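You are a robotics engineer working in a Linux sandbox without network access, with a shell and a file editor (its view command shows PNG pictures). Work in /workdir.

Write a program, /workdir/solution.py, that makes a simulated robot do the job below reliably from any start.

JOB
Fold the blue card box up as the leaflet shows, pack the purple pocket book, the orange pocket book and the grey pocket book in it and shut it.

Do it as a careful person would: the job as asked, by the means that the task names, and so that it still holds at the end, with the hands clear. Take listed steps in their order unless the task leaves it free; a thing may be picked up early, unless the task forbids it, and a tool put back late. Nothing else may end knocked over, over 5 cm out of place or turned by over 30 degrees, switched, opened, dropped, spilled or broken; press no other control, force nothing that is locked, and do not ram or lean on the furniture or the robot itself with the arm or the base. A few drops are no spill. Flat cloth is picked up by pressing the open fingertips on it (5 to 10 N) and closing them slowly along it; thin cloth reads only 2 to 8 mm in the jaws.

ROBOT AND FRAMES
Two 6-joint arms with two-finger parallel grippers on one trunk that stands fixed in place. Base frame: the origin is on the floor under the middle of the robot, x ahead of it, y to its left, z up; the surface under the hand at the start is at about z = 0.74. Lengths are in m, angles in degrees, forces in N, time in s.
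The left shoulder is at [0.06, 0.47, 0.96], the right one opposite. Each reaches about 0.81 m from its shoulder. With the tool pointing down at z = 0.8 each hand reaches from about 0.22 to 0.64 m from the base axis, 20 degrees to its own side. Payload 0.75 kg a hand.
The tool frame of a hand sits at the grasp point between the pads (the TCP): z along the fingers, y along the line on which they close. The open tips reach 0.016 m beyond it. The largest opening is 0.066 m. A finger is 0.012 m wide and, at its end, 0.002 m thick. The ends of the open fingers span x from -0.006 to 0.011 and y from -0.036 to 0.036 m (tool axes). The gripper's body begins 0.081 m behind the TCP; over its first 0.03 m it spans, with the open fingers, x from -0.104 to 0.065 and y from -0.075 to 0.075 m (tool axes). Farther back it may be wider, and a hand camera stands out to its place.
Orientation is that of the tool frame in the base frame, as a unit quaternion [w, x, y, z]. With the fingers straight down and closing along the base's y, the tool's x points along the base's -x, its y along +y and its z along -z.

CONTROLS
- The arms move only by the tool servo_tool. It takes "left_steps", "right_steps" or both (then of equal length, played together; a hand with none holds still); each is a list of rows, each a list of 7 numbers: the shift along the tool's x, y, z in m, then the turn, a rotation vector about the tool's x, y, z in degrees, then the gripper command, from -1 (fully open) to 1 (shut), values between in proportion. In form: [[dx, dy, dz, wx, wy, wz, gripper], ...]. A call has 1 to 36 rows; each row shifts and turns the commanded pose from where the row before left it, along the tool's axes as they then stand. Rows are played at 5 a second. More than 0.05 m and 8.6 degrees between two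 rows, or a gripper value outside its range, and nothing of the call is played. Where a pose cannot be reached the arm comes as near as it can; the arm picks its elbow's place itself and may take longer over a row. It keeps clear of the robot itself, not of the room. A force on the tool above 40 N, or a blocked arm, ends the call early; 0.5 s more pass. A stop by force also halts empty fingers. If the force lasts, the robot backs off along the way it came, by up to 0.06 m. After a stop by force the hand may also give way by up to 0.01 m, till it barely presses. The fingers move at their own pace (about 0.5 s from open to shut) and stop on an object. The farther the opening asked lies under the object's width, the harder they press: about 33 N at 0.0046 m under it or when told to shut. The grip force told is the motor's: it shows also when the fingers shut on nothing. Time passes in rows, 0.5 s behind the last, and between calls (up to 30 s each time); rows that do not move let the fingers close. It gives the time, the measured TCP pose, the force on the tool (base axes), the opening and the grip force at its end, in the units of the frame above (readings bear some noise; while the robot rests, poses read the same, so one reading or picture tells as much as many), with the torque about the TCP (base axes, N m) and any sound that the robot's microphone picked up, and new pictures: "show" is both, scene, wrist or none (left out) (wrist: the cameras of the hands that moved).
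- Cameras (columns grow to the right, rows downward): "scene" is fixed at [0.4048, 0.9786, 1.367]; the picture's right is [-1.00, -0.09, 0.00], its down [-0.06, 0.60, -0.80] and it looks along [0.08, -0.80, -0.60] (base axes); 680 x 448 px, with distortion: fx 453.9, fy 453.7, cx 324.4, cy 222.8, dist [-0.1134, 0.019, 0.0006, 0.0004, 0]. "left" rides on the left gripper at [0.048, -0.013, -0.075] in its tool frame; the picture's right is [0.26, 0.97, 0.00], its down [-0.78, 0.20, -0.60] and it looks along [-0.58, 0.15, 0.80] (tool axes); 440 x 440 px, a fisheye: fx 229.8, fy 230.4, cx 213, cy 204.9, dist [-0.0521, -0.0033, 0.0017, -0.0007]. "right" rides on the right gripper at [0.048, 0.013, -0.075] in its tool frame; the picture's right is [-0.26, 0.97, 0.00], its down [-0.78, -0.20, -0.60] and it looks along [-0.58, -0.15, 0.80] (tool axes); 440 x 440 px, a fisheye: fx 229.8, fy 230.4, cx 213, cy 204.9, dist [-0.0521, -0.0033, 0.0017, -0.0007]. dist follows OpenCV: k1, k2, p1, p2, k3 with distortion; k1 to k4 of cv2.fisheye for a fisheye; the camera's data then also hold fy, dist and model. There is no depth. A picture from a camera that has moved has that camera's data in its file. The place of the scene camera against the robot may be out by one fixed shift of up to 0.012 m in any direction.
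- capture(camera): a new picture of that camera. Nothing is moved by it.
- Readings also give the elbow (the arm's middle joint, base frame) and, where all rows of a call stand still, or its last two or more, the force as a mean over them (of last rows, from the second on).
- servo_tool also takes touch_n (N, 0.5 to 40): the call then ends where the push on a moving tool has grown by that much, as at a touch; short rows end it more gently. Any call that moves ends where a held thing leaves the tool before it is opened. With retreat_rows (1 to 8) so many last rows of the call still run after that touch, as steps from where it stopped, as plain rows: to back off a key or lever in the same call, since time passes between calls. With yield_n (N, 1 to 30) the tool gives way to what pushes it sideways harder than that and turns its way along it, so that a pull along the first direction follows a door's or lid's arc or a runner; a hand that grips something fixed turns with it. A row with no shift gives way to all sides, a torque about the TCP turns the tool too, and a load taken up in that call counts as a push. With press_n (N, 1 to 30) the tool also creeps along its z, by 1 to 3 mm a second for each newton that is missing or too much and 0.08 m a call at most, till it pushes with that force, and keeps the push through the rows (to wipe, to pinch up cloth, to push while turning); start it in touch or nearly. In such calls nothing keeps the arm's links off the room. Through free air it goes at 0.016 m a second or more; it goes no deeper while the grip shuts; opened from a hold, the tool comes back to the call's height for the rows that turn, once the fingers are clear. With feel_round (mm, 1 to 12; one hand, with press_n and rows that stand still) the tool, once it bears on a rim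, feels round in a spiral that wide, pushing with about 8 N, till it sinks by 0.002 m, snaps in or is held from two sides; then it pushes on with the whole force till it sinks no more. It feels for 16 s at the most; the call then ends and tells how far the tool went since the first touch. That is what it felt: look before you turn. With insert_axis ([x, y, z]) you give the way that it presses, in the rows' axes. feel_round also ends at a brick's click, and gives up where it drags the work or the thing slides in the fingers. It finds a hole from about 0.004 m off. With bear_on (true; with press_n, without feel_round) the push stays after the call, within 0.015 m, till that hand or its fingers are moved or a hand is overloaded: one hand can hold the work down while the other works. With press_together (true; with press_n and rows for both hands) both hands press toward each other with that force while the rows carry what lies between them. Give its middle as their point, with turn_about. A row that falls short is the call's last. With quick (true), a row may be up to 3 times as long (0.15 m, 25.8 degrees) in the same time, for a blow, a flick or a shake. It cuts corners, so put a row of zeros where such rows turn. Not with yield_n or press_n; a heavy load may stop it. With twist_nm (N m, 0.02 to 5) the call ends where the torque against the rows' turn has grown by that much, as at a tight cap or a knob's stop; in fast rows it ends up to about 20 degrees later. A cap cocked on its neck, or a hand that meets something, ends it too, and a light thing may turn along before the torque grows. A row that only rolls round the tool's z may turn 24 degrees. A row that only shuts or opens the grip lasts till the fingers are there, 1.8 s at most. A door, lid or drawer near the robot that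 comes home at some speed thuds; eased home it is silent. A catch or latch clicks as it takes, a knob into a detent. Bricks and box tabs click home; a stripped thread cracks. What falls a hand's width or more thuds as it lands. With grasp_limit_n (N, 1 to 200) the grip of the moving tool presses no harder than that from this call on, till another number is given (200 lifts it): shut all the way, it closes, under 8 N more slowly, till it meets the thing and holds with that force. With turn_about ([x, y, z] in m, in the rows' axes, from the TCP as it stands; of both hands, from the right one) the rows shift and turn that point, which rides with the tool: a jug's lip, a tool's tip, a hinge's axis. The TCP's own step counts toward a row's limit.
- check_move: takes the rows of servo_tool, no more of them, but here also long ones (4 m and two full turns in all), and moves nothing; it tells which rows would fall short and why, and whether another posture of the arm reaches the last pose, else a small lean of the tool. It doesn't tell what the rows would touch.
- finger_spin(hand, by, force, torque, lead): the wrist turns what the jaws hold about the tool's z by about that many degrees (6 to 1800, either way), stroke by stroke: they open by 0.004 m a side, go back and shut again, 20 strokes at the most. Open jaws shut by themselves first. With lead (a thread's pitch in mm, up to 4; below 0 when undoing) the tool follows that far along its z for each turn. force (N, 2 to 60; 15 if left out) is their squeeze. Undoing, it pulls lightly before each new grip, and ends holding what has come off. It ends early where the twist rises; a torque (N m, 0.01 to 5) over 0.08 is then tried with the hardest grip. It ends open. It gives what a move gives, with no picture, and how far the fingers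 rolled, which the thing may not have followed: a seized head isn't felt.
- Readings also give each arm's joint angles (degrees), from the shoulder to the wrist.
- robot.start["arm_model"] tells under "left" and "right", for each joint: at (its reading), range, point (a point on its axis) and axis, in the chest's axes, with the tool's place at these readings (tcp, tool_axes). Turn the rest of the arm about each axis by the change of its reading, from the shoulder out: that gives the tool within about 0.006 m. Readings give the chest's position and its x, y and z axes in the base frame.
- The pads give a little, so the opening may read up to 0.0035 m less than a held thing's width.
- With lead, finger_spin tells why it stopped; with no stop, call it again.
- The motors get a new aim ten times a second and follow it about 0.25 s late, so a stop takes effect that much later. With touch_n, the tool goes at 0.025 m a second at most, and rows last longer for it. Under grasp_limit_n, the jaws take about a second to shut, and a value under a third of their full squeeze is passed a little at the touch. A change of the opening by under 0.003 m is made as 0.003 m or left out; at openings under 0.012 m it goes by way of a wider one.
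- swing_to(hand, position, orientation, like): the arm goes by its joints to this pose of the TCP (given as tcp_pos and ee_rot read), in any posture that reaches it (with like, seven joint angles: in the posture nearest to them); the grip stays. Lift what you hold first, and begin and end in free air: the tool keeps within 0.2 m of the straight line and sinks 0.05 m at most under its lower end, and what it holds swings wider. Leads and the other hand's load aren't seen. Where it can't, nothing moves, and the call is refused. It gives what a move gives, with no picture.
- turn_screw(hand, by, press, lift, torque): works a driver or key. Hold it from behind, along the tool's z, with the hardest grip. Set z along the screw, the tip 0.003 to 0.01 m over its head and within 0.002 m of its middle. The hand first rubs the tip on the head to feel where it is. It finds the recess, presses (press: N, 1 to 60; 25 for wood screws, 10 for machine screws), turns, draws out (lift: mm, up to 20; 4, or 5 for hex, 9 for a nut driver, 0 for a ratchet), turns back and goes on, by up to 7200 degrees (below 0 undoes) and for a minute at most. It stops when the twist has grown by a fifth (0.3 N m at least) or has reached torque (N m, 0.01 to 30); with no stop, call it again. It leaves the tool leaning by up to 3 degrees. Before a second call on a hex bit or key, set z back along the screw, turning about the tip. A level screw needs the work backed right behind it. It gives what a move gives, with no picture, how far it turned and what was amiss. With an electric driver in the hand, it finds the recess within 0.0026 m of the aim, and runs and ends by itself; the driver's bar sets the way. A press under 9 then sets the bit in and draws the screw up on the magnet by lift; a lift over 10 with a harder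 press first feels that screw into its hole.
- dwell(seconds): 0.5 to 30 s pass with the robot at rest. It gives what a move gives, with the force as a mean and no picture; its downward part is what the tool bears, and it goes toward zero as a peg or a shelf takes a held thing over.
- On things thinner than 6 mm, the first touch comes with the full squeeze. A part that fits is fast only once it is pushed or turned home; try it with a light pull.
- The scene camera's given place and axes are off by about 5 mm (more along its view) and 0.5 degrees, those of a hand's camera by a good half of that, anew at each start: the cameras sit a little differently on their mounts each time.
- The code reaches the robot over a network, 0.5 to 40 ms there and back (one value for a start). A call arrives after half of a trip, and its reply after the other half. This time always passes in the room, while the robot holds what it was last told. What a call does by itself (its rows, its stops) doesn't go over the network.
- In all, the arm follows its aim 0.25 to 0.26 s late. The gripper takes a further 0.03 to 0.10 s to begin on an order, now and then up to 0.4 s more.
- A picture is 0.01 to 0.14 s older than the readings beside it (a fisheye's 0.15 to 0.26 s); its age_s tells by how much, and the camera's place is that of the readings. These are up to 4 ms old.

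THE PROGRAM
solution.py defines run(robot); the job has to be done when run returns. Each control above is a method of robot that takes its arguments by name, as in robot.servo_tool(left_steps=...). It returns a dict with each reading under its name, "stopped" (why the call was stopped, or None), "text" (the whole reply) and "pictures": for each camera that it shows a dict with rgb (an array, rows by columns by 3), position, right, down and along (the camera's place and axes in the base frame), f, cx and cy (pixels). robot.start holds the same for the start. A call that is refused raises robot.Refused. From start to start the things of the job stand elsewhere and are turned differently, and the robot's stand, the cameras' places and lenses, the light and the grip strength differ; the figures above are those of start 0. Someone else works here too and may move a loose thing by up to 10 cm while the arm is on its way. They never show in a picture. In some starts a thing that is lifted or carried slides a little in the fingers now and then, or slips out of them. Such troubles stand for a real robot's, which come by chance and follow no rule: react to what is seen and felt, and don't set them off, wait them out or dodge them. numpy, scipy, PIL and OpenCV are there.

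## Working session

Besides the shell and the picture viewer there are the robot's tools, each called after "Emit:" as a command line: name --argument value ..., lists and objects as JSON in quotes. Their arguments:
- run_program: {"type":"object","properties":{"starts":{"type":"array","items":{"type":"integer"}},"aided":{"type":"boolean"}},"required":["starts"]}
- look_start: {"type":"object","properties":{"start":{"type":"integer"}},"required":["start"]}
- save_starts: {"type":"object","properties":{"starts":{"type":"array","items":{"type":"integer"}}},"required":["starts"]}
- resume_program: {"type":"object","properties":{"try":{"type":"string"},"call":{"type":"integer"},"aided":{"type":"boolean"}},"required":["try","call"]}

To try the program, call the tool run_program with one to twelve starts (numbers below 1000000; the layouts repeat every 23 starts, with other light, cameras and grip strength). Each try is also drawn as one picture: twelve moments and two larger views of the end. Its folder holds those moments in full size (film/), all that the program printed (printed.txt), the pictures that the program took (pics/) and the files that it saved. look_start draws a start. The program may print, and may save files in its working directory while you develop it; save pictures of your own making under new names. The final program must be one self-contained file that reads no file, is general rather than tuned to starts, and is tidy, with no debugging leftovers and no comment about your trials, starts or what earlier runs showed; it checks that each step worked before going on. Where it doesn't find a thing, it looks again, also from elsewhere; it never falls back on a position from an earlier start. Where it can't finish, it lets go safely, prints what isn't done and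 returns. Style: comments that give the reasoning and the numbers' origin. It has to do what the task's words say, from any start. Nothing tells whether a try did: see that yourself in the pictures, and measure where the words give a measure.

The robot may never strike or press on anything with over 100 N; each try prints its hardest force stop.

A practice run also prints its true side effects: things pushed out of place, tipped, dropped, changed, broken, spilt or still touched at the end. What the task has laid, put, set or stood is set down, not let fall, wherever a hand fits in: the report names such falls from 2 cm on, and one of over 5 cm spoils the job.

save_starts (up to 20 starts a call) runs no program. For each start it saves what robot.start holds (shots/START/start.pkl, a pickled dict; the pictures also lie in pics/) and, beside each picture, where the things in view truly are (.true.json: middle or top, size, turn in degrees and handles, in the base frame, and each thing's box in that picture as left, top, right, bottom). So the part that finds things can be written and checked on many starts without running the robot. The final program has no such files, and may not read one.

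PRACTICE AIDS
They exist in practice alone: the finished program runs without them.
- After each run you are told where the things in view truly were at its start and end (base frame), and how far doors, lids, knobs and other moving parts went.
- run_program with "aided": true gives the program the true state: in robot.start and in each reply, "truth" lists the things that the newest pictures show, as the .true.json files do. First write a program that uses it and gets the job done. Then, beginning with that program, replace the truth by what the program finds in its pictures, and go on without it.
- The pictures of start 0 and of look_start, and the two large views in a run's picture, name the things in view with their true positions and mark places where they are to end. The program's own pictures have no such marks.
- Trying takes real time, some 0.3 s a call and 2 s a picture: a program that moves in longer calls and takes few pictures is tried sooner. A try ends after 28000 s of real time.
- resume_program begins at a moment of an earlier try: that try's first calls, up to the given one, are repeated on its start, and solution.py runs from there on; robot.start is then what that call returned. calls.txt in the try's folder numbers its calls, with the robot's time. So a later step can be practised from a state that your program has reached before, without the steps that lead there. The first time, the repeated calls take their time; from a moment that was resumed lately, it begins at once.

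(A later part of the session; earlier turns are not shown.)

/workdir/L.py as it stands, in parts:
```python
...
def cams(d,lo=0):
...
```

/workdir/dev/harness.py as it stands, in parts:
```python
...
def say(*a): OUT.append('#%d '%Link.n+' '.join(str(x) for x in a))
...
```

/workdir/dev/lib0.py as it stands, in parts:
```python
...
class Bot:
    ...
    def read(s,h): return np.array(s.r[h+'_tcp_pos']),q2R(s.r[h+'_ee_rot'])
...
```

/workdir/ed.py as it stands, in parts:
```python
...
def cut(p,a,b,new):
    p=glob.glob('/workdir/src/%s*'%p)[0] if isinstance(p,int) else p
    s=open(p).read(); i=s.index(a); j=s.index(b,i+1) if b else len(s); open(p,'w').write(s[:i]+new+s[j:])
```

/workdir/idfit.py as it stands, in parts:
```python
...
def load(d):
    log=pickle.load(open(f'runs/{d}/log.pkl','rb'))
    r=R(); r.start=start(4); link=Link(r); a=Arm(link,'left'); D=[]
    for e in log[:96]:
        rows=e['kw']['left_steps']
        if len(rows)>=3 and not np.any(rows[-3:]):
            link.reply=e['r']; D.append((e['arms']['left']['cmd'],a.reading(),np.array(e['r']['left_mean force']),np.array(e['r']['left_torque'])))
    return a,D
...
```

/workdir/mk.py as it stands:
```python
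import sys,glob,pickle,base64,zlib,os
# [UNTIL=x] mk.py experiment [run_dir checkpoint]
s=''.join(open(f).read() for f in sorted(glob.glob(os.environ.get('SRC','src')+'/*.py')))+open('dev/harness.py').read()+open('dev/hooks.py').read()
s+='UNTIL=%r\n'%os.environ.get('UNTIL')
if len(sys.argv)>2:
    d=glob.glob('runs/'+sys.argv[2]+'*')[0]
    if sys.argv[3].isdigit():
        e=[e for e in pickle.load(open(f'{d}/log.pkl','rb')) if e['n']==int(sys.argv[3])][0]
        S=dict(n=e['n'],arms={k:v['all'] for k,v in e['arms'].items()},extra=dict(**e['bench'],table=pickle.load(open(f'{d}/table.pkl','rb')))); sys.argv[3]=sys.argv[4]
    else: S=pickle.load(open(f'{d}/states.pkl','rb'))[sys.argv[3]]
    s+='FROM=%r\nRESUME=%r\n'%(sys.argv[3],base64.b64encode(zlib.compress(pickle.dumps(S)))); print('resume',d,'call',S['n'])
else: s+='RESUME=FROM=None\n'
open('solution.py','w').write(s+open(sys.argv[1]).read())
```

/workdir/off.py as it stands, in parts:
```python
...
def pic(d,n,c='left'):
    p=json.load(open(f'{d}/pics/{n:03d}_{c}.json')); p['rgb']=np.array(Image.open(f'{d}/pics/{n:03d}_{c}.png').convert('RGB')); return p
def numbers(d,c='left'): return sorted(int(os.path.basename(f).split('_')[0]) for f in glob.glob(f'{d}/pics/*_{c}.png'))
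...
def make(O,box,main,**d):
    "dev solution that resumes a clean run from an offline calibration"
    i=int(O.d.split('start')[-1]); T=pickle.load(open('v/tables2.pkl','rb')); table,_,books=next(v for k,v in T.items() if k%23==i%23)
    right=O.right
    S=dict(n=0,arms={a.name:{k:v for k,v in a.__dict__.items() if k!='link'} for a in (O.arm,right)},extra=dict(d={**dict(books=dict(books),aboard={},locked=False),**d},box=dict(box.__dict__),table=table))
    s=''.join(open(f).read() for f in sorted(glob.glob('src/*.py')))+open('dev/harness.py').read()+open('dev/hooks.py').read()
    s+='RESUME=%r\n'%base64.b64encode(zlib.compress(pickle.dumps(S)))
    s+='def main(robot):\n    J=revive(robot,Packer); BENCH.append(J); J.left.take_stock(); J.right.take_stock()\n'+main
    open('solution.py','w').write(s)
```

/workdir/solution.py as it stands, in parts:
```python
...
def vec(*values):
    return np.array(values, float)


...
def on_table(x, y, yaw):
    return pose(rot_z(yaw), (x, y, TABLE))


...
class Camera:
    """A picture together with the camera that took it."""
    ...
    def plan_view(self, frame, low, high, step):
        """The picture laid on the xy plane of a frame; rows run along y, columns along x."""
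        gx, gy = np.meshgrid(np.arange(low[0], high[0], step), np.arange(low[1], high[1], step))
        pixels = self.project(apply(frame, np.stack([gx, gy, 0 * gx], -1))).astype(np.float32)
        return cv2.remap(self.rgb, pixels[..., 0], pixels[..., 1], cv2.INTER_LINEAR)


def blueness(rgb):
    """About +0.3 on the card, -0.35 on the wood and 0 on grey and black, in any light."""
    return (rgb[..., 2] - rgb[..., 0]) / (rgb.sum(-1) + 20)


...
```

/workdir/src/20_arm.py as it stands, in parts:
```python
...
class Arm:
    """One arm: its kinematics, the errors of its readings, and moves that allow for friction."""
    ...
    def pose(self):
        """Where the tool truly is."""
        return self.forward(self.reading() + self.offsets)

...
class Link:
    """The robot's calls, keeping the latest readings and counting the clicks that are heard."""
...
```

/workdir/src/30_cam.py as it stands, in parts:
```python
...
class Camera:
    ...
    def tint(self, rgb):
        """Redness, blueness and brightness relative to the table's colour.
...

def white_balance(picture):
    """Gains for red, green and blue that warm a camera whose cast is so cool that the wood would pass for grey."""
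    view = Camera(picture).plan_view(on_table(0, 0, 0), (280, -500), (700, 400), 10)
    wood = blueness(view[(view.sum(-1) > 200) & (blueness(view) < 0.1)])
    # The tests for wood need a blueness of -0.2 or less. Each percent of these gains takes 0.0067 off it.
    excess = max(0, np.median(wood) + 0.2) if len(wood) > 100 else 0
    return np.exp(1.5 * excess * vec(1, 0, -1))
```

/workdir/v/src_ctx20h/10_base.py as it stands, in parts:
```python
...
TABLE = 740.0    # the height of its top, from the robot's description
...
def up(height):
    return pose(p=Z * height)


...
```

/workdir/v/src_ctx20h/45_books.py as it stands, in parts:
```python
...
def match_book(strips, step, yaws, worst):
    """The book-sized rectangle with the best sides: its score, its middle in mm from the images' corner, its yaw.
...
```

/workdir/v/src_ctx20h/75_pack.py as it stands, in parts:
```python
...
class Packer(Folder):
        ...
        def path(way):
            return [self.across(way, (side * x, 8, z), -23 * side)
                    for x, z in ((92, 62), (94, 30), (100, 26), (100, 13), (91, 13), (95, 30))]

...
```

```bash
cd /workdir; PYTHONPATH=. python3 - <<'E'
from ed import *
cut(30,'def white_balance',None,'''def white_balance(picture):
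    """Gains for a camera's red, green and blue that tone down a strong colour cast, judged by the table."""
    view = Camera(picture).plan_view(on_table(0, 0, 0), (280, -500), (700, 400), 10)
    wood = blueness(view[(view.sum(-1) > 200) & (blueness(view) < 0.1)])
    if len(wood) < 100:
        return np.ones(3)
    # Beyond this range the card or the wood would pass for grey. Blueness is about a third of log(blue / red).
    excess = np.median(wood) - np.clip(np.median(wood), -0.36, -0.2)
    return np.exp(1.5 * excess * vec(1, 0, -1))


''')
E
cat > w3.py <<'E'
exec(open('off.py').read())
d='runs/135_start218'
for n in numbers(d,'right')[:16]:
    v=Camera(pic(d,n,'right')).plan_view(on_table(0,0,0),(280,-500),(700,400),10); b=blueness(v[v.sum(-1)>200]); im=pic(d,n,'right')['rgb'].astype(float)
    print(n,'%.2f'%np.median(b[b<0.1]),'%.2f'%np.median(b[b>0.2]) if (b>0.2).sum()>100 else '-',end=' | ')
E
python3 w3.py; python3 fin.py; cp solution.py v/final_i.py; cat > dev/f5.py <<'E'
COOL={}
def cool(r):
    for k,p in r.get('pictures',{}).items():
        if k not in COOL:
            v=Camera(p).plan_view(on_table(0,0,0),(280,-500),(700,400),10); COOL[k]=vec(226,235,185)/np.median(v[(v.sum(-1)>200)&(blueness(v)<0.1)],0); COOL[k]/=max(1,COOL[k][1]/1.2); say(k,COOL[k])
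        p['rgb']=np.clip(p['rgb']*COOL[k],0,255).astype(np.uint8)
    return r
_c2=Link.call
Link.call=lambda self,control,**kw: cool(_c2(self,control,**kw)) if control=='capture' or kw.get('show') else _c2(self,control,**kw)
E
sed 's/^def main(robot):/def main(robot):\n    cool(robot.start); say([white_balance(p) for p in robot.start["pictures"].values()])/' dev/f2.py >> dev/f5.py; sed -n '/^class Link/,$p' src/20_arm.py; python3 mk.py dev/f5.py; tail -n 22 solution.py | cut -c1-140
```

```text
0 -0.06 0.33 | 27 -0.10 0.32 | 29 -0.10 0.32 | 32 -0.11 0.32 | 34 -0.08 0.32 | 37 -0.11 0.33 | 39 -0.09 0.32 | 42 -0.10 0.31 | 45 -0.10 0.31 | 49 -0.07 0.32 | 53 -0.09 0.32 | 56 -0.08 0.32 | 60 -0.06 0.32 | 90 -0.09 - | 92 -0.08 0.31 | 95 -0.09 - | 2355 lines; (120, 0) (130, 0) (140, 0) (150, 0)
class Link:
    """The robot's calls, keeping the latest readings and counting the clicks that are heard."""

    def __init__(self, robot):
        self.robot, self.reply, self.clicks = robot, robot.start, 0

    def call(self, control, **arguments):
        reply = getattr(self.robot, control)(**arguments)
        self.reply = {**self.reply, **reply}
        self.clicks += sum(sounds.count("click") for sounds in re.findall("heard:.*", reply["text"]))
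        return reply


    if 0: J.table.firm=hull(np.vstack([J.table.firm[:,0]]+[apply(B,BOOK_CORNERS)[:,:2] for B in J.books.values()]))
    return J
UNTIL=None
RESUME=FROM=None
COOL={}
def cool(r):
    for k,p in r.get('pictures',{}).items():
        if k not in COOL:
            v=Camera(p).plan_view(on_table(0,0,0),(280,-500),(700,400),10); COOL[k]=vec(226,235,185)/np.median(v[(v.sum(-1)>200)&(blueness(v
        p['rgb']=np.clip(p['rgb']*COOL[k],0,255).astype(np.uint8)
    return r
_c2=Link.call
Link.call=lambda self,control,**kw: cool(_c2(self,control,**kw)) if control=='capture' or kw.get('show') else _c2(self,control,**kw)
def main(robot):
    cool(robot.start); say([white_balance(p) for p in robot.start["pictures"].values()])
    J=revive(robot,Packer) if RESUME else Packer(robot); go=not RESUME; BENCH.append(J)
    for name,(_,f) in zip('found sides ears locked packed flap shut'.split(),STEPS):
        if go:
            f(J); J.mark(name)
            if name==UNTIL: return
        go=go or name=={'front':'ears','rolled':'ears','left side':'found','right side':'found'}.get(FROM,FROM)
    J.get_clear(); J.left.park(); J.right.park()
```

Emit:
run_program --starts '[218,211,213]' --aided true

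```text
start 218: the program ran to its end; ended at 2083 s after 1253 calls; force stops 0; side effects: none; picture: runs/138_start218/film.png
truly, at the start (base frame, m): blue card box middle [0.353, 0.349, 0.741], turned -107.0 degrees; purple pocket book middle [0.349, 0.001, 0.748], turned -69.0 degrees; blue card box inside top [0.355, 0.348, 0.743], turned -107.0 degrees; orange pocket book middle [0.529, 0.073, 0.748], turned -164.0 degrees; grey pocket book middle [0.424, -0.194, 0.748], turned -90.0 degrees; blue card box back wall middle [0.438, 0.323, 0.741], turned to -0.0 degrees (shut 90.0, open 0.0); blue card box left back ear middle [0.475, 0.449, 0.741], turned to 0.0 degrees (shut 90.0, open 0.0); blue card box lid middle [0.517, 0.3, 0.741], turned to -0.0 degrees (shut 90.0, open 0.0); blue card box left side middle [0.391, 0.474, 0.741], turned to 0.0 degrees (shut 90.0, open 0.0); blue card box left lid wing middle [0.554, 0.414, 0.741], turned to 0.0 degrees (shut 90.0, open 0.0); blue card box front wall middle [0.269, 0.374, 0.741], turned to -0.0 degrees (shut 90.0, open 0.0); blue card box right back ear middle [0.4, 0.199, 0.741], turned to 0.0 degrees (shut 90.0, open 0.0); blue card box lid flap middle [0.593, 0.277, 0.741], turned to 0.0 degrees (shut 90.0, open 0.0); blue card box right side middle [0.316, 0.223, 0.741], turned to 0.0 degrees (shut 90.0, open 0.0); blue card box right lid wing middle [0.486, 0.184, 0.741], turned to 0.0 degrees (shut 90.0, open 0.0); blue card box left front ear middle [0.304, 0.499, 0.741], turned to -0.0 degrees (shut 90.0, open 0.0)
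truly, at the end (base frame, m): blue card box inside top [0.339, 0.187, 0.743], turned -73.0 degrees; blue card box left lid wing middle [0.313, 0.285, 0.769], turned to 93.0 degrees (shut 90.0, open 0.0); blue card box left side middle [0.307, 0.288, 0.766], turned to 90.4 degrees (shut 90.0, open 0.0); blue card box lid middle [0.344, 0.189, 0.787], turned to 94.9 degrees (shut 90.0, open 0.0); blue card box wall top middle [0.279, 0.169, 0.789], turned to 93.8 degrees (shut 90.0, open 0.0); blue card box back wall middle [0.4, 0.205, 0.766], turned to 87.5 degrees (shut 90.0, open 0.0); blue card box lid flap middle [0.287, 0.171, 0.765], turned to 84.5 degrees (shut 90.0, open 0.0); blue card box inner wall middle [0.283, 0.17, 0.766], turned to 85.5 degrees (shut 90.0, open 0.0); blue card box front wall middle [0.276, 0.168, 0.766], turned to 89.4 degrees (shut 90.0, open 0.0)
truly, parts that move: blue card box back wall turns from 90 (shut) to 0 (open) degrees: -0 at the start, -0.7 to 90.5 on the way, 87.5 at the end; blue card box left back ear turns from 90 (shut) to 0 (open) degrees: 0 at the start, -66.6 to 151.6 on the way, 89.4 at the end; blue card box lid turns from 90 (shut) to 0 (open) degrees: -0 at the start, -0.1 to 94.9 on the way, 94.9 at the end; blue card box left side turns from 90 (shut) to 0 (open) degrees: 0 at the start, 0 to 157.2 on the way, 90.4 at the end; blue card box left lid wing turns from 90 (shut) to 0 (open) degrees: 0 at the start, 0 to 159 on the way, 93 at the end; blue card box front wall turns from 90 (shut) to 0 (open) degrees: -0 at the start, -0.1 to 90.6 on the way, 89.4 at the end; blue card box right back ear turns from 90 (shut) to 0 (open) degrees: 0 at the start, -72.4 to 150.9 on the way, 89.4 at the end; blue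 card box lid flap turns from 90 (shut) to 0 (open) degrees: 0 at the start, 0 to 106.3 on the way, 84.5 at the end

start 211: the program ran to its end; ended at 1679 s after 1012 calls; force stops 1, the hardest at 40 N; side effects: none; picture: runs/138_start211/film.png
truly, at the start (base frame, m): blue card box middle [0.367, 0.157, 0.741], turned -74.0 degrees; purple pocket book middle [0.413, -0.101, 0.748], turned 72.0 degrees; blue card box inside top [0.369, 0.157, 0.743], turned -74.0 degrees; orange pocket book middle [0.335, -0.221, 0.748], turned 152.0 degrees; grey pocket book middle [0.337, -0.456, 0.748], turned 105.0 degrees; blue card box back wall middle [0.452, 0.182, 0.741], turned to -0.0 degrees (shut 90.0, open 0.0); blue card box right side middle [0.404, 0.031, 0.741], turned to 0.0 degrees (shut 90.0, open 0.0); blue card box front wall middle [0.283, 0.132, 0.741], turned to -0.0 degrees (shut 90.0, open 0.0); blue card box right back ear middle [0.488, 0.056, 0.741], turned to 0.0 degrees (shut 90.0, open 0.0); blue card box wall top middle [0.256, 0.124, 0.741], turned to -0.0 degrees (shut 90.0, open 0.0); letter i block middle [0.245, -0.217, 0.752], turned -88.0 degrees; blue card box right front ear middle [0.318, 0.006, 0.741], turned to -0.0 degrees (shut 90.0, open 0.0); blue card box lid middle [0.532, 0.205, 0.741], turned to -0.0 degrees (shut 90.0, open 0.0); blue card box inner wall middle [0.231, 0.117, 0.741], turned to -0.0 degrees (shut 90.0, open 0.0); blue card box left side middle [0.33, 0.282, 0.741], turned to 0.0 degrees (shut 90.0, open 0.0); blue card box right lid wing middle [0.568, 0.091, 0.741], turned to 0.0 degrees (shut 90.0, open 0.0)
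truly, at the end (base frame, m): blue card box middle [0.429, 0.227, 0.741], turned -129.0 degrees; purple pocket book middle [0.477, 0.269, 0.751], turned 51.0 degrees; blue card box inside top [0.43, 0.225, 0.743], turned -129.0 degrees; orange pocket book middle [0.398, 0.171, 0.751], turned 52.0 degrees; grey pocket book middle [0.356, 0.015, 0.748], turned -1.0 degrees; blue card box left back ear middle [0.527, 0.249, 0.765], turned to 87.3 degrees (shut 90.0, open 0.0); blue card box left side middle [0.496, 0.309, 0.766], turned to 90.6 degrees (shut 90.0, open 0.0); blue card box wall top middle [0.381, 0.265, 0.789], turned to 93.2 degrees (shut 90.0, open 0.0); blue card box inner wall middle [0.384, 0.262, 0.766], turned to 86.0 degrees (shut 90.0, open 0.0); blue card box front wall middle [0.379, 0.267, 0.766], turned to 89.4 degrees (shut 90.0, open 0.0); blue card box back wall middle [0.498, 0.171, 0.741], turned to 0.0 degrees (shut 90.0, open 0.0); blue card box right back ear middle [0.427, 0.126, 0.765], turned to 87.4 degrees (shut 90.0, open 0.0); blue card box left lid wing middle [0.64, 0.21, 0.742], turned to 0.1 degrees (shut 90.0, open 0.0); blue card box lid middle [0.562, 0.119, 0.742], turned to 0.0 degrees (shut 90.0, open 0.0); blue card box right side middle [0.362, 0.144, 0.766], turned to 90.2 degrees (shut 90.0, open 0.0); blue card box lid flap middle [0.623, 0.069, 0.742], turned to -0.0 degrees (shut 90.0, open 0.0)
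truly, parts that move: blue card box back wall turns from 90 (shut) to 0 (open) degrees: -0 at the start, -0.6 to 1.5 on the way, 0 at the end; blue card box right side turns from 90 (shut) to 0 (open) degrees: 0 at the start, 0 to 158.1 on the way, 90.2 at the end; blue card box front wall turns from 90 (shut) to 0 (open) degrees: -0 at the start, -0.1 to 90 on the way, 89.4 at the end; blue card box right back ear turns from 90 (shut) to 0 (open) degrees: 0 at the start, -69.2 to 150.8 on the way, 87.4 at the end; blue card box wall top turns from 90 (shut) to 0 (open) degrees: -0 at the start, -0 to 141.7 on the way, 93.2 at the end; blue card box right front ear turns from 90 (shut) to 0 (open) degrees: -0 at the start, -69.3 to 151.4 on the way, 89.6 at the end; blue card box lid turns from 90 (shut) to 0 (open) degrees: -0 at the start, -0.1 to 0.3 on the way, 0 at the end; blue card box inner wall turns from 90 (shut) to 0 (open) degrees: -0 at the start, -1.2 to 110.3 on the way, 86 at the end
EXC

start 213: the program ran to its end; ended at 2117 s after 1254 calls; force stops 0; side effects: none; picture: runs/138_start213/film.png
truly, at the start (base frame, m): blue card box middle [0.373, 0.402, 0.741], turned -73.0 degrees; purple pocket book middle [0.421, 0.092, 0.748], turned -57.0 degrees; blue card box inside top [0.375, 0.402, 0.743], turned -73.0 degrees; orange pocket book middle [0.274, 0.116, 0.748], turned 25.0 degrees; grey pocket book middle [0.387, -0.136, 0.748], turned 162.0 degrees; letter i block middle [0.277, -0.029, 0.752], turned -76.0 degrees; blue card box front wall middle [0.289, 0.376, 0.741], turned to -0.0 degrees (shut 90.0, open 0.0); blue card box wall top middle [0.263, 0.368, 0.741], turned to -0.0 degrees (shut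 90.0, open 0.0); blue card box inner wall middle [0.237, 0.36, 0.741], turned to -0.0 degrees (shut 90.0, open 0.0); blue card box back wall middle [0.458, 0.428, 0.741], turned to -0.0 degrees (shut 90.0, open 0.0); blue card box right side middle [0.412, 0.277, 0.741], turned to 0.0 degrees (shut 90.0, open 0.0); blue card box left side middle [0.335, 0.527, 0.741], turned to 0.0 degrees (shut 90.0, open 0.0); blue card box right front ear middle [0.326, 0.25, 0.741], turned to -0.0 degrees (shut 90.0, open 0.0); blue card box left front ear middle [0.249, 0.5, 0.741], turned to -0.0 degrees (shut 90.0, open 0.0); blue card box right back ear middle [0.495, 0.303, 0.741], turned to 0.0 degrees (shut 90.0, open 0.0); blue card box left back ear middle [0.419, 0.552, 0.741], turned to 0.0 degrees (shut 90.0, open 0.0)
truly, at the end (base frame, m): blue card box inside top [0.315, 0.217, 0.743], turned -65.0 degrees; blue card box left lid wing middle [0.274, 0.31, 0.769], turned to 89.7 degrees (shut 90.0, open 0.0); blue card box left side middle [0.268, 0.312, 0.766], turned to 91.2 degrees (shut 90.0, open 0.0); blue card box lid middle [0.32, 0.219, 0.787], turned to 94.6 degrees (shut 90.0, open 0.0); blue card box back wall middle [0.372, 0.244, 0.766], turned to 87.5 degrees (shut 90.0, open 0.0); blue card box wall top middle [0.258, 0.19, 0.789], turned to 94.2 degrees (shut 90.0, open 0.0); blue card box lid flap middle [0.266, 0.194, 0.765], turned to 85.0 degrees (shut 90.0, open 0.0); blue card box inner wall middle [0.261, 0.192, 0.765], turned to 84.9 degrees (shut 90.0, open 0.0); blue card box front wall middle [0.255, 0.189, 0.766], turned to 89.4 degrees (shut 90.0, open 0.0)
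truly, parts that move: blue card box front wall turns from 90 (shut) to 0 (open) degrees: -0 at the start, -0.4 to 90.5 on the way, 89.4 at the end; blue card box wall top turns from 90 (shut) to 0 (open) degrees: -0 at the start, -0 to 141.1 on the way, 94.2 at the end; blue card box inner wall turns from 90 (shut) to 0 (open) degrees: -0 at the start, -1.1 to 109.7 on the way, 84.9 at the end; blue card box back wall turns from 90 (shut) to 0 (open) degrees: -0 at the start, -0.6 to 90.5 on the way, 87.5 at the end; blue card box right side turns from 90 (shut) to 0 (open) degrees: 0 at the start, 0 to 159.5 on the way, 90.4 at the end; blue card box left side turns from 90 (shut) to 0 (open) degrees: 0 at the start, 0 to 157.6 on the way, 91.2 at the end; blue card box right front ear turns from 90 (shut) to 0 (open) degrees: -0 at the start, -73.7 to 151.9 on the way, 89.6 at the end; blue card box left front ear turns from 90 (shut) to 0 (open) degrees: -0 at the start, -68.2 to 148.8 on the way, 89.6 at the end
```

```bash
cd /workdir; cp v/final_h.py solution.py; p=$(ls -d runs/* | tail -n 1 | cut -c1-8); for d in $p*; do echo $d; head -n 9 $d/out.txt | cut -c1-170; grep " see " $d/out.txt | awk '{printf "%s/%s ",$3,$4}'; echo; grep -E "^#[0-9]+ (purple|orange|grey) " $d/out.txt | awk '{printf "%s:%s ",substr($2,1,1),$3}'; echo; tail -n 3 $d/out.txt | cut -c1-250; done
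```

```text
runs/138_start211
#0 scene [0.9  1.12 1.36]
#0 right [0.84 1.2  1.57]
#0 left [0.84 1.2  1.57]
#0 [array([1.23, 1.  , 0.81]), array([1.23, 1.  , 0.82]), array([1.21, 1.  , 0.83])]
#19 left 8 16 1.9 [-0.02 -0.09  0.12 -0.07 -0.07 -0.83] [ 45.78 -12.66 -74.46]
#37 right 8 7 1.2 [ 0.02  0.13 -0.46 -2.49 -2.37  5.24] [ 46.15  13.13 -76.  ]
#37 turns [0.35 1.39] 0.10957983152247897
#67 purple 0.89 [ 419. -100.] err [6. 1.] 0
#70 orange 0.83 [ 342. -219.] err [7. 2.] 0
0.99/113 0.99/112 0.99/92 0.99/163 0.98/162 0.99/163 0.99/168 0.99/168 0.99/85 0.98/160 0.99/161 0.99/123 0.99/95 0.99/98 0.99/122 0.99/132 0.99/138 0.99/123 0.99/160 0.99/100 0.99/106 0.99/109 0.99/109 0.99/42 0.99/42 0.99/59 0.99/144 0.99/205 0.99/199 0.99/191 0.99/194 0.99/146 0.99/154 0.99/149 0.99/168 0.99/175 0.99/160 0.99/178 0.99/182 0.99/161 0.97/158 
p:0.89 o:0.83 g:0.68 p:0.86 p:0.82 p:0.88 p:0.12 p:0.85 p:0.91 p:0.87 o:0.77 o:0.82 o:0.84 o:0.65 g:0.57 g:0.64 g:0.47 g:0.43 g:0.37 g:0.47 g:0.38 g:0.40 g:0.31 g:0.34 g:0.40 g:0.17 g:0.25 g:0.16 g:0.17 g:0.15 g:0.18 g:0.43 g:0.29 g:0.39 g:0.35 g:0.43 g:0.35 g:0.16 g:0.15 g:0.18 g:0.24 g:0.20 g:0.12 g:0.46 g:0.40 g:0.37 g:0.40 g:0.34 g:0.31 g:0.34 g:0.33 g:0.44 g:0.17 g:0.22 g:0.15 
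    raise Failed("the %s book is nowhere to be seen" % missing[0])
<run_path>.Failed: the grey book is nowhere to be seen

runs/138_start213
#0 scene [0.79 1.2  1.67]
#0 right [0.85 1.2  1.65]
#0 left [0.79 1.2  1.67]
#0 [array([1.22, 1.  , 0.82]), array([1.24, 1.  , 0.81]), array([1.22, 1.  , 0.82])]
#18 left 7 13 1.2 [-0.    0.13 -0.28  3.3  -1.02 -0.64] [ 50.71 -13.45 -75.66]
#36 right 8 1 1.2 [ 0.02  0.55 -0.27 -3.46  0.41  2.27] [ 47.84  11.7  -73.9 ]
#36 turns [0.43 0.63] -0.4718892896621233
#64 purple 0.86 [422.  88.] err [ 1. -4.] -2
#67 orange 0.79 [275. 112.] err [ 1. -4.] -1
0.99/117 0.99/188 0.99/208 0.99/244 0.99/212 0.99/188 0.99/158 0.99/115 0.99/175 0.99/172 0.99/158 0.99/146 0.99/144 0.99/116 0.99/130 0.99/128 0.99/140 0.99/129 0.99/130 0.99/135 0.99/135 0.99/131 0.99/131 0.99/125 0.99/128 0.99/128 0.99/128 0.99/131 0.99/130 0.99/145 0.99/144 0.99/164 0.98/201 0.98/138 0.99/193 0.99/193 0.99/181 0.96/179 0.90/136 0.97/182 0.99/119 0.99/113 0.99/111 0.99/114 0.99/140 0.97/171 0.97/118 0.99/151 0.92/183 0.94/171 0.96/122 0.98/119 0.98/111 
p:0.86 o:0.79 g:1.02 p:0.87 p:0.94 p:0.88 p:0.93 o:0.70 o:0.75 o:0.72 p:0.95 p:0.04 p:1.02 p:0.99 p:0.91 p:0.90 p:0.89 o:0.31 o:0.35 o:0.24 o:0.64 o:0.70 o:0.69 o:0.57 o:0.97 g:1.03 g:0.56 g:0.89 g:0.54 
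#1249 see 0.98 119 err [ 5.1 -2.4] -0.6 lbe-4 wt-4 iw+5 bw-2 lid+2 lw+2 LS=91.2 LFE=89.6 RFE=89.6 LBE=89.5 FW=89.4 WT=94.2 IW=84.9 BW=87.5 LID=94.6 FL=85 LW=89.7 | box [0.313, 0.216, 0.741] -65 tilt 0
#1251 see 0.98 111 err [ 4.7 -0.7] -0.8 lbe-4 wt-4 iw+5 lid+4 lw+2 LS=91.2 LFE=89.6 RFE=89.6 LBE=89.5 FW=89.4 WT=94.2 IW=84.9 BW=87.5 LID=94.6 FL=85 LW=89.7 | box [0.313, 0.216, 0.741] -65 tilt 0
#1251 checkpoint shut
runs/138_start218
#0 scene [0.88 1.2  1.36]
#0 right [1. 1. 1.]
#0 left [0.86 1.2  1.48]
#0 [array([1.24, 1.  , 0.81]), array([1.24, 1.  , 0.81]), array([1.23, 1.  , 0.81])]
#17 left 7 12 1.3 [-0.   -0.1   0.21 -0.56  0.62  3.23] [ 51.12 -12.3  -72.76]
#35 right 8 1 0.9 [-0.    0.   -0.15  0.62  0.35 -0.91] [ 50.07  12.77 -74.77]
#35 turns [ 0.19 -0.03] 0.43415040861033843
#63 purple 0.93 [350.   3.] err [1. 2.] 0
#66 orange 0.70 [530.  76.] err [1. 3.] 0
0.99/136 0.99/121 0.99/123 0.98/191 0.99/176 0.99/201 0.98/244 0.98/240 0.99/200 0.99/191 0.99/185 0.99/217 0.98/208 0.99/229 0.99/196 0.99/209 0.99/241 1.00/219 0.99/203 0.99/248 0.99/213 0.99/150 0.99/160 0.99/190 0.99/183 0.99/158 0.99/164 0.99/167 0.99/159 0.99/215 0.99/214 0.99/222 0.99/210 0.99/185 0.99/232 0.99/231 0.99/220 0.99/181 0.98/183 0.99/181 0.99/182 0.99/170 0.97/169 0.97/171 0.96/170 0.95/197 0.99/65 0.99/134 0.99/134 0.97/134 0.99/159 0.97/199 0.94/157 0.96/148 0.96/144 0.98/182 0.98/132 0.98/96 
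p:0.93 o:0.70 g:0.66 o:0.57 o:0.79 o:0.76 o:0.77 p:0.81 p:0.89 o:0.83 o:0.62 o:0.79 o:0.94 g:0.65 g:0.82 g:0.76 g:0.47 g:0.48 g:0.43 g:0.18 g:0.38 g:0.45 g:0.53 g:0.50 
#1249 see 0.98 132 err [-1.3 -2. ] 0.6 lbe-2 wt-4 iw+4 bw-3 lid+2 LS=90.4 LFE=89.6 RFE=89.6 LBE=89.4 FW=89.4 WT=93.8 IW=85.5 BW=87.5 LID=94.9 FL=84.5 LW=93 | box [0.337, 0.186, 0.741] -73 tilt 0
#1251 see 0.98 96 err [-1.8 -2.7] 0.5 lbe-2 wt-4 iw+4 bw-2 LS=90.4 LFE=89.6 RFE=89.6 LBE=89.4 FW=89.4 WT=93.8 IW=85.5 BW=87.5 LID=94.9 FL=84.5 LW=93 | box [0.337, 0.186, 0.741] -73 tilt 0
#1251 checkpoint shut
```

```bash
cd /workdir; cat > g1.py <<'E'
exec(open('L.py').read())
import sys,os
Arm.gains=1
dirs={}
for f in sorted(glob.glob('runs/*/log.pkl')):
    d=os.path.dirname(f); n=int(d[5:8])
    if n>=90: dirs[int(d.split('start')[-1])]=max(dirs.get(int(d.split('start')[-1]),(0,'')),(os.path.getsize(f),d))
part=int(sys.argv[1]); out=[]
for i,(_,d) in sorted(dirs.items())[part::2]:
    try: C=cams(d,40)
    except Exception as e: print(d,e); continue
    k=0
    for c in C:
        t=c.truth.get('grey pocket book'); eye=c.pose[:3,3]
        b=None if t is None else np.array(t['centre'])*1000
        def strip(centre,reach):
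            n=2*(reach+72)//3; low=-1.5*vec(n,n); v=c.plan_view(on_table(*centre[:2],0)@up(17),low-0.75,-low-1,1.5); return c.tint(v).astype(np.float16)
        if b is not None and np.linalg.norm(b[:2]-eye[:2])<70 and eye[2]<TABLE+240: out.append((1,i,c.n,c.name,strip(b,30),None))
        elif (k<8 or d[5:8]=='138' and i==211) and eye[1]<50:
            k+=1; out.append((0,i,c.n,c.name,strip(eye,130),None if b is None else b[:2]-eye[:2]))
pickle.dump(out,open('v/g%d.pkl'%part,'wb')); print(len(out),sum(o[0] for o in out))
E
time (python3 g1.py 0 & python3 g1.py 1; wait); cat > g2.py <<'E'
exec(open('L.py').read())
D=[o for p in (0,1) for o in pickle.load(open('v/g%d.pkl'%p,'rb'))]
def score(o,f):
    t=o[4].astype(np.float32); n=len(t)//2
    if o[5] is not None:
        y,x=np.mgrid[:2*n,:2*n]*1.5-1.5*n; t[np.hypot(x-o[5][0],y-o[5][1])<62]=0
    cover=f(t); hidden=t[...,2]<-1.85
    S=[(np.where(hidden,0.3,cover),-12,0),(-np.where(hidden,0.5,cover),4,10)]
    S=[(im.reshape(n,2,n,2).mean((1,3)),*l) for im,*l in S]
    return float(match_book(S,3.0,np.arange(0,180,9),0.7)[0])
def un(t,w=1,g=(0,0.49)): return np.linalg.norm((t[...,:2]-g)*(w,1),axis=-1)/g[1]
def show(name,f):
    r=[(round(score(o,f),2),o[1],o[2]) for o in D]; P=sorted(x for x,o in zip(r,D) if o[0]); N=sorted((x for x,o in zip(r,D) if not o[0]),reverse=True)
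    print(name,len(P),len(N),'pos',np.percentile([p[0] for p in P],[2,5,10,50]),'neg',np.percentile([p[0] for p in N],[50,90,98]),'\n  ',P[:12],'\n  ',N[:8],flush=True)
if __name__=='__main__':
    show('now',lambda t:np.clip(1.5*(1-un(t)),0,1.1))
    show('steep',lambda t:np.clip(2.5*(1-un(t))-0.5,0,1.1))
    show('steep.5',lambda t:np.clip(2.5*(1-un(t,0.5))-0.6,0,1.1))
E
time python3 g2.py
```

```text
170 8
231 7
now 15 386 pos [0.12 0.12 0.45 0.99] neg [0.12 0.19 0.24] 
   [(0.11, 61, 703), (0.13, 107, 673), (0.93, 66, 585), (0.95, 24, 674), (0.97, 52, 708), (0.98, 107, 473), (0.98, 107, 488), (0.99, 107, 722), (1.0, 104, 660), (1.0, 113, 719), (1.01, 27, 699), (1.01, 35, 664)] 
   [(0.32, 211, 773), (0.28, 49, 48), (0.26, 83, 181), (0.24, 213, 45), (0.24, 120, 633), (0.24, 113, 155), (0.24, 95, 48), (0.24, 69, 45)]
steep 15 386 pos [0.1  0.1  0.45 1.01] neg [0.12 0.21 0.26] 
   [(0.09, 61, 703), (0.11, 107, 673), (0.97, 107, 473), (0.98, 24, 674), (0.99, 107, 722), (1.0, 52, 708), (1.0, 104, 660), (1.01, 35, 664), (1.01, 107, 488), (1.01, 113, 719), (1.03, 213, 899), (1.04, 27, 699)] 
   [(0.4, 49, 48), (0.36, 211, 773), (0.32, 211, 954), (0.29, 120, 633), (0.28, 211, 956), (0.27, 24, 44), (0.26, 95, 48), (0.26, 83, 181)]
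steep.5 15 386 pos [0.09 0.09 0.44 1.  ] neg [0.12 0.21 0.28] 
   [(0.08, 61, 703), (0.1, 107, 673), (0.96, 107, 473), (0.97, 24, 674), (0.99, 107, 722), (1.0, 35, 664), (1.0, 52, 708), (1.0, 104, 660), (1.0, 107, 488), (1.01, 113, 719), (1.02, 213, 899), (1.04, 27, 699)] 
   [(0.62, 211, 54), (0.57, 211, 245), (0.52, 218, 51), (0.48, 211, 686), (0.4, 213, 52), (0.38, 49, 48), (0.31, 211, 705), (0.29, 120, 633)]
real	0m24.565s
user	0m35.777s
sys	0m3.441s

real	0m49.943s
user	0m48.995s
sys	0m1.100s
```

```bash
cd /workdir; python3 - <<'E'
s=open('g1.py').read()
s=s.replace("    k=0\n","    k=0; looks={int(m[0]):np.array(m[1].split(),float) for m in re.findall(r'#(\\d+) grey [-\\d.]+ \\[([^\\]]*)\\]',open(d+'/out.txt').read())}\n")
s=s.replace("        if b is not None and np.linalg.norm(b[:2]-eye[:2])<70 and eye[2]<TABLE+240: out.append((1,i,c.n,c.name,strip(b,30),None))\n",
"""        if c.n in looks and np.linalg.norm(eye-(*looks[c.n],TABLE))<230:
            p=looks[c.n]; hit=b is not None and np.linalg.norm(b[:2]-p)<14
            out.append((int(hit),i,c.n,c.name,strip(p,30),None if hit or b is None else b[:2]-p,hit and b[2]>749.5))
""")
open('g1.py','w').write(s)
s=open('g2.py').read()
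s=s.replace("o[1],o[2]) for o in D]","o[1],o[2],'W' if len(o)<7 else 'B' if o[6] else 'T') for o in D]")
open('g2.py','w').write(s)
E
(python3 g1.py 0 & python3 g1.py 1; wait); python3 - <<'E'
exec(open('g2.py').read().split("if __name__")[0])
for inbox in (0,1):
    A=[]
    for o in D:
        if o[0] and o[6]==inbox:
            t=o[4].astype(np.float32); n=len(t)//2; y,x=np.mgrid[:2*n,:2*n]*1.5-1.5*n; r=np.hypot(x,y)
            A.append((*np.median(t[r<24],0),*np.median(t[(r>52)&(r<60)],0),o[1]))
    A=np.array(A); print(len(A)); print(np.percentile(A[:,:6],[0,5,50,95,100],axis=0)); print(A[A[:,6]>210])
E
python3 g2.py
```

```text
162 0
224 0
0Traceback (most recent call last):
  File "<stdin>", line 8, in <module>
IndexError: too many indices for array: array is 1-dimensional, but 2 were indexed
Traceback (most recent call last):
  File "/workdir/g2.py", line 16, in <module>
    show('now',lambda t:np.clip(1.5*(1-un(t)),0,1.1))
    ~~~~^^^^^^^^^^^^^^^^^^^^^^^^^^^^^^^^^^^^^^^^^^^^^
  File "/workdir/g2.py", line 14, in show
    print(name,len(P),len(N),'pos',np.percentile([p[0] for p in P],[2,5,10,50]),'neg',np.percentile([p[0] for p in N],[50,90,98]),'\n  ',P[:12],'\n  ',N[:8],flush=True)
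                                   ~~~~~~~~~~~~~^^^^^^^^^^^^^^^^^^^^^^^^^^^^^^^
IndexError: index -1 is out of bounds for axis 0 with size 0
```

```bash
cd /workdir; sed -n '/def view_pose/,/def look/p' src/20_arm.py; sed -i 's/TABLE))<230/TABLE))<285/' g1.py; (python3 g1.py 0 & python3 g1.py 1; wait); python3 - <<'E'
exec(open('g2.py').read().split("if __name__")[0])
for inbox in (0,1):
    A=[]
    for o in D:
        if o[0] and o[6]==inbox:
            t=o[4].astype(np.float32); n=len(t)//2; y,x=np.mgrid[:2*n,:2*n]*1.5-1.5*n; r=np.hypot(x,y)
            A.append((*np.median(t[r<24],0),*np.median(t[(r>52)&(r<60)],0),o[1]))
    A=np.array(A); print(len(A)); print(np.percentile(A[:,:6],[0,5,50,95,100],axis=0)); print(A[A[:,6]>210])
E
python3 g2.py 2>&1 | tail -n 9
```

```text
    def view_pose(self, target, distance, across):
        """The most upright pose that puts a point in the picture's clear part, beyond the fingers.

        The jaws lie along `across`; None if there is no such pose."""
        tangent = unit(np.cross(target - self.shoulder, Z))
        for lean in range(0, 51, 10):
            options = [tool_at(target, rot(tangent * lean) @ axes(-Z, way * np.asarray(across)), vec(8, 0, distance))
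                       for way in (1, -1)]
            options = [T for T in options if self.ease([T]) > 5]
            if options:
                return min(options, key=lambda T: np.abs(self.joints(T) - self.aim).max())
        return None

    def go(self, goal, height, opening=None):
        """Rise to a height over the table, unless the goal is near, and swing to above the goal."""
        here = self.here()
        if apart(here, goal)[1] > 12 or np.linalg.norm((apply(here, TIP) - apply(goal, TIP))[:2]) > 12:
            self.rise(height)
            self.travel(self.raised(goal, height), opening)

    def park(self):
        """High in front of its own shoulder the arm is out of the other's way."""
        self.go(tool_at((280, self.shoulder[1], TABLE + 280), DOWN), 200)

    def look(self):
261 100
328 116
171
[[-0.31  0.43 -0.32 -0.09 -0.07 -0.25]
 [-0.3   0.46 -0.22 -0.08 -0.03 -0.19]
 [-0.02  0.53 -0.06  0.    0.01 -0.07]
 [ 0.03  0.58  0.21  0.06  0.05  0.11]
 [ 0.07  0.61  0.22  0.1   0.12  0.15]]
[[ -0.17   0.53  -0.07   0.02   0.04  -0.02 211.  ]
 [ -0.19   0.52  -0.05   0.04   0.03  -0.   211.  ]
 [ -0.25   0.55  -0.    -0.02   0.02  -0.07 211.  ]
 [ -0.31   0.57   0.05  -0.03   0.03  -0.04 211.  ]
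 [ -0.3    0.56   0.21  -0.09   0.05   0.11 211.  ]
 [ -0.3    0.57   0.02  -0.05   0.04  -0.03 211.  ]
 [ -0.29   0.58   0.21  -0.08   0.05   0.11 211.  ]
 [ -0.31   0.56   0.21  -0.07   0.05   0.12 211.  ]
 [ -0.29   0.58   0.21  -0.08   0.05   0.12 211.  ]
 [ -0.31   0.57   0.07  -0.04   0.04  -0.03 211.  ]
 [ -0.29   0.57   0.21  -0.08   0.05   0.11 211.  ]
 [ -0.3    0.57   0.21  -0.07   0.05   0.12 211.  ]
 [ -0.3    0.56   0.21  -0.09   0.05   0.12 211.  ]
 [ -0.3    0.57   0.03  -0.05   0.04  -0.03 211.  ]
 [ -0.3    0.57   0.21  -0.08   0.05   0.1  211.  ]
 [ -0.29   0.58   0.19  -0.08   0.05   0.1  211.  ]
 [ -0.31   0.56   0.22  -0.08   0.05   0.12 211.  ]
 [ -0.31   0.55   0.22  -0.09   0.05   0.13 211.  ]
 [ -0.29   0.58   0.18  -0.09   0.05   0.1  211.  ]
 [ -0.17   0.44  -0.29   0.04  -0.    -0.05 218.  ]
 [ -0.17   0.43  -0.29   0.05  -0.01  -0.07 218.  ]
 [ -0.19   0.47  -0.09   0.02   0.02  -0.01 218.  ]
 [ -0.23   0.52  -0.08  -0.     0.03   0.03 218.  ]
 [ -0.08   0.51  -0.06   0.03   0.01  -0.02 213.  ]
 [ -0.08   0.52  -0.04   0.04   0.01  -0.02 213.  ]
 [ -0.22   0.47   0.18  -0.07   0.12   0.15 213.  ]
 [ -0.17   0.54   0.11  -0.01   0.03  -0.06 213.  ]]
45
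[[-0.26  0.48 -0.16 -0.05  0.7  -0.67]
 [-0.26  0.54 -0.12 -0.03  0.72 -0.56]
 [-0.07  0.58 -0.01  0.16  0.8  -0.34]
 [ 0.01  0.62  0.16  0.22  0.94 -0.21]
 [ 0.02  0.63  0.17  0.25  0.96 -0.19]]
[[ -0.26   0.58   0.17  -0.02   0.78  -0.19 218.  ]
 [ -0.26   0.58   0.16  -0.05   0.79  -0.2  218.  ]
 [ -0.26   0.59   0.16  -0.03   0.79  -0.21 218.  ]
 [ -0.26   0.56   0.03   0.01   0.79  -0.33 218.  ]
 [ -0.25   0.58   0.15   0.01   0.78  -0.23 218.  ]
 [ -0.2    0.6   -0.     0.02   0.82  -0.34 213.  ]]
now 216 373 pos [0.35 0.41 0.55 0.99] neg [0.12 0.19 0.24] 
   [(0.3, 211, 878, 'T'), (0.3, 211, 999, 'T'), (0.31, 211, 1001, 'T'), (0.33, 211, 940, 'T'), (0.34, 211, 936, 'T'), (0.36, 211, 841, 'T'), (0.37, 211, 993, 'T'), (0.38, 211, 934, 'T'), (0.38, 211, 995, 'T'), (0.39, 211, 876, 'T'), (0.4, 211, 882, 'T'), (0.42, 211, 929, 'T')] 
   [(0.38, 69, 546, 'W'), (0.32, 211, 773, 'W'), (0.28, 49, 48, 'W'), (0.26, 83, 181, 'W'), (0.24, 213, 45, 'W'), (0.24, 211, 954, 'T'), (0.24, 120, 633, 'W'), (0.24, 113, 155, 'W')]
steep 216 373 pos [0.43 0.45 0.65 1.03] neg [0.12 0.21 0.26] 
   [(0.36, 211, 999, 'T'), (0.37, 211, 878, 'T'), (0.38, 211, 1001, 'T'), (0.39, 218, 922, 'B'), (0.42, 211, 940, 'T'), (0.44, 211, 929, 'T'), (0.44, 211, 936, 'T'), (0.44, 218, 918, 'B'), (0.44, 218, 957, 'B'), (0.45, 211, 836, 'T'), (0.45, 211, 841, 'T'), (0.45, 211, 871, 'T')] 
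   [(0.4, 49, 48, 'W'), (0.39, 69, 546, 'W'), (0.36, 211, 773, 'W'), (0.32, 211, 954, 'T'), (0.29, 120, 633, 'W'), (0.28, 211, 956, 'W'), (0.27, 24, 44, 'W'), (0.26, 95, 48, 'W')]
steep.5 216 373 pos [0.9  0.92 0.96 1.02] neg [0.13 0.21 0.33] 
   [(0.79, 213, 944, 'B'), (0.89, 62, 731, 'B'), (0.89, 218, 957, 'B'), (0.9, 83, 849, 'B'), (0.9, 218, 918, 'B'), (0.9, 218, 922, 'B'), (0.91, 218, 960, 'B'), (0.92, 49, 658, 'B'), (0.92, 52, 726, 'B'), (0.92, 68, 831, 'B'), (0.92, 95, 770, 'B'), (0.92, 218, 963, 'B')] 
   [(0.62, 211, 54, 'W'), (0.57, 211, 245, 'W'), (0.52, 218, 51, 'W'), (0.48, 211, 686, 'W'), (0.4, 213, 52, 'W'), (0.38, 49, 48, 'W'), (0.37, 69, 546, 'W'), (0.35, 218, 689, 'W')]
```

```bash
cd /workdir; cat > g3.py <<'E'
exec(open('g2.py').read().split("if __name__")[0])
import sys
def show(name,f):
    r=np.array([(score(o,f),o[0],o[1]>210) for o in D]); s=name
    for forced in (0,1):
        a=r[r[:,2]==forced]; s+='  | pos %s neg %s'%(np.sort(a[a[:,1]==1,0])[:3],np.sort(a[a[:,1]==0,0])[::-1][:3])
    print(s,flush=True)
F=[('now',lambda t:np.clip(1.5*(1-un(t)),0,1.1)),('w.5',lambda t:np.clip(1.5*(1-un(t,0.5)),0,1.1)),('g-.1,.49',lambda t:np.clip(1.5*(1-un(t,1,(-0.1,0.49))),0,1.1)),
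('g-.1,.52',lambda t:np.clip(1.5*(1-un(t,1,(-0.1,0.52))),0,1.1)),('g-.07,.52',lambda t:np.clip(1.5*(1-un(t,1,(-0.07,0.52))),0,1.1)),('g-.13,.52',lambda t:np.clip(1.5*(1-un(t,1,(-0.13,0.52))),0,1.1))]
for f in F[int(sys.argv[1])::2]: show(*f)
E
(python3 g3.py 0 & python3 g3.py 1; wait)
```

```text
w.5  | pos [0.76 0.77 0.81] neg [0.36 0.35 0.34]  | pos [0.67 0.72 0.73] neg [0.58 0.55 0.51]
now  | pos [0.77 0.78 0.81] neg [0.38 0.28 0.26]  | pos [0.3  0.3  0.31] neg [0.32 0.24 0.24]
g-.1,.49  | pos [0.78 0.82 0.87] neg [0.39 0.28 0.26]  | pos [0.56 0.58 0.58] neg [0.26 0.22 0.21]
g-.1,.52  | pos [0.65 0.74 0.82] neg [0.38 0.29 0.25]  | pos [0.61 0.63 0.63] neg [0.25 0.21 0.21]
g-.07,.52  | pos [0.64 0.72 0.83] neg [0.4  0.27 0.25]  | pos [0.53 0.55 0.55] neg [0.25 0.21 0.21]
g-.13,.52  | pos [0.67 0.76 0.82] neg [0.33 0.29 0.26]  | pos [0.69 0.7  0.72] neg [0.24 0.22 0.22]
```

```bash
cd /workdir && ls && ls v/*.py && grep -n "TINTS" -r src | head -20 && cmp solution.py v/final_h.py; wc solution.py
```

```text
L.py
ag.py
bi.py
bk.py
cam.py
cs.py
ct.py
ct2.py
cv1.py
dev
dr.py
dr2.py
dr3.py
dr4.py
ds.py
e1.py
e2.py
e3.py
e4.py
e5.py
ed.py
fin.py
fin0.py
fin1.py
fit0.py
fit1.py
fit2.py
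fit3.py
fit4.py
fit5.py
fl.py
fl2.py
fm.py
fs.py
g1.py
g2.py
g3.py
idfit.py
idfit2.py
idfit3.py
kfit.py
lf.py
mg.py
mk.py
mk_all.sh
mk_rand.sh
mock.py
mv.py
o.py
o.sh
o1.py
o2.py
o3.py
o4.py
o5.py
o6.py
o7.py
off.py
ov.py
pics
ps.py
ro.py
runs
rv.py
sheet.py
shots
sl.py
solution.py
sp.py
src
src_old
st.py
start0
t1.py
t2.py
t3.py
t4.py
t5.py
t6.py
t7.py
t8.py
tb.py
tc.py
tm.py
tr.py
v
vw.py
w1.py
w10.py
w2.py
w3.py
w4.py
w5.py
w6.py
w7.py
w8.py
w9.py
v/70_holder.py
v/70_level_top.py
v/final.py
v/final_a.py
v/final_b.py
v/final_before.py
v/final_c.py
v/final_d.py
v/final_e.py
v/final_f.py
v/final_g.py
v/final_h.py
v/final_i.py
v/mock_old.py
v/pack_backstop.py
src/45_books.py:9:TINTS = {"wood": (0, 0), "card": (0, 1.02), "purple": (0.83, 0.56), "orange": (0.3, -0.12), "grey": (0, 0.49)}
src/45_books.py:14:    distance = [np.linalg.norm(tint[..., :2] - t, axis=-1) for t in TINTS.values()]
src/45_books.py:15:    nearest = np.where((tint[..., 2] > -1.2) | (tint[..., 1] > 0.95), np.argmin(distance, 0), len(TINTS))
src/45_books.py:16:    return {name: nearest == n for n, name in enumerate([*TINTS, "none"])}
src/45_books.py:75:        unlike = np.linalg.norm(tint[..., :2] - TINTS[colour], axis=-1) / np.linalg.norm(TINTS[colour])
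  2343  16395 122648 solution.py
```

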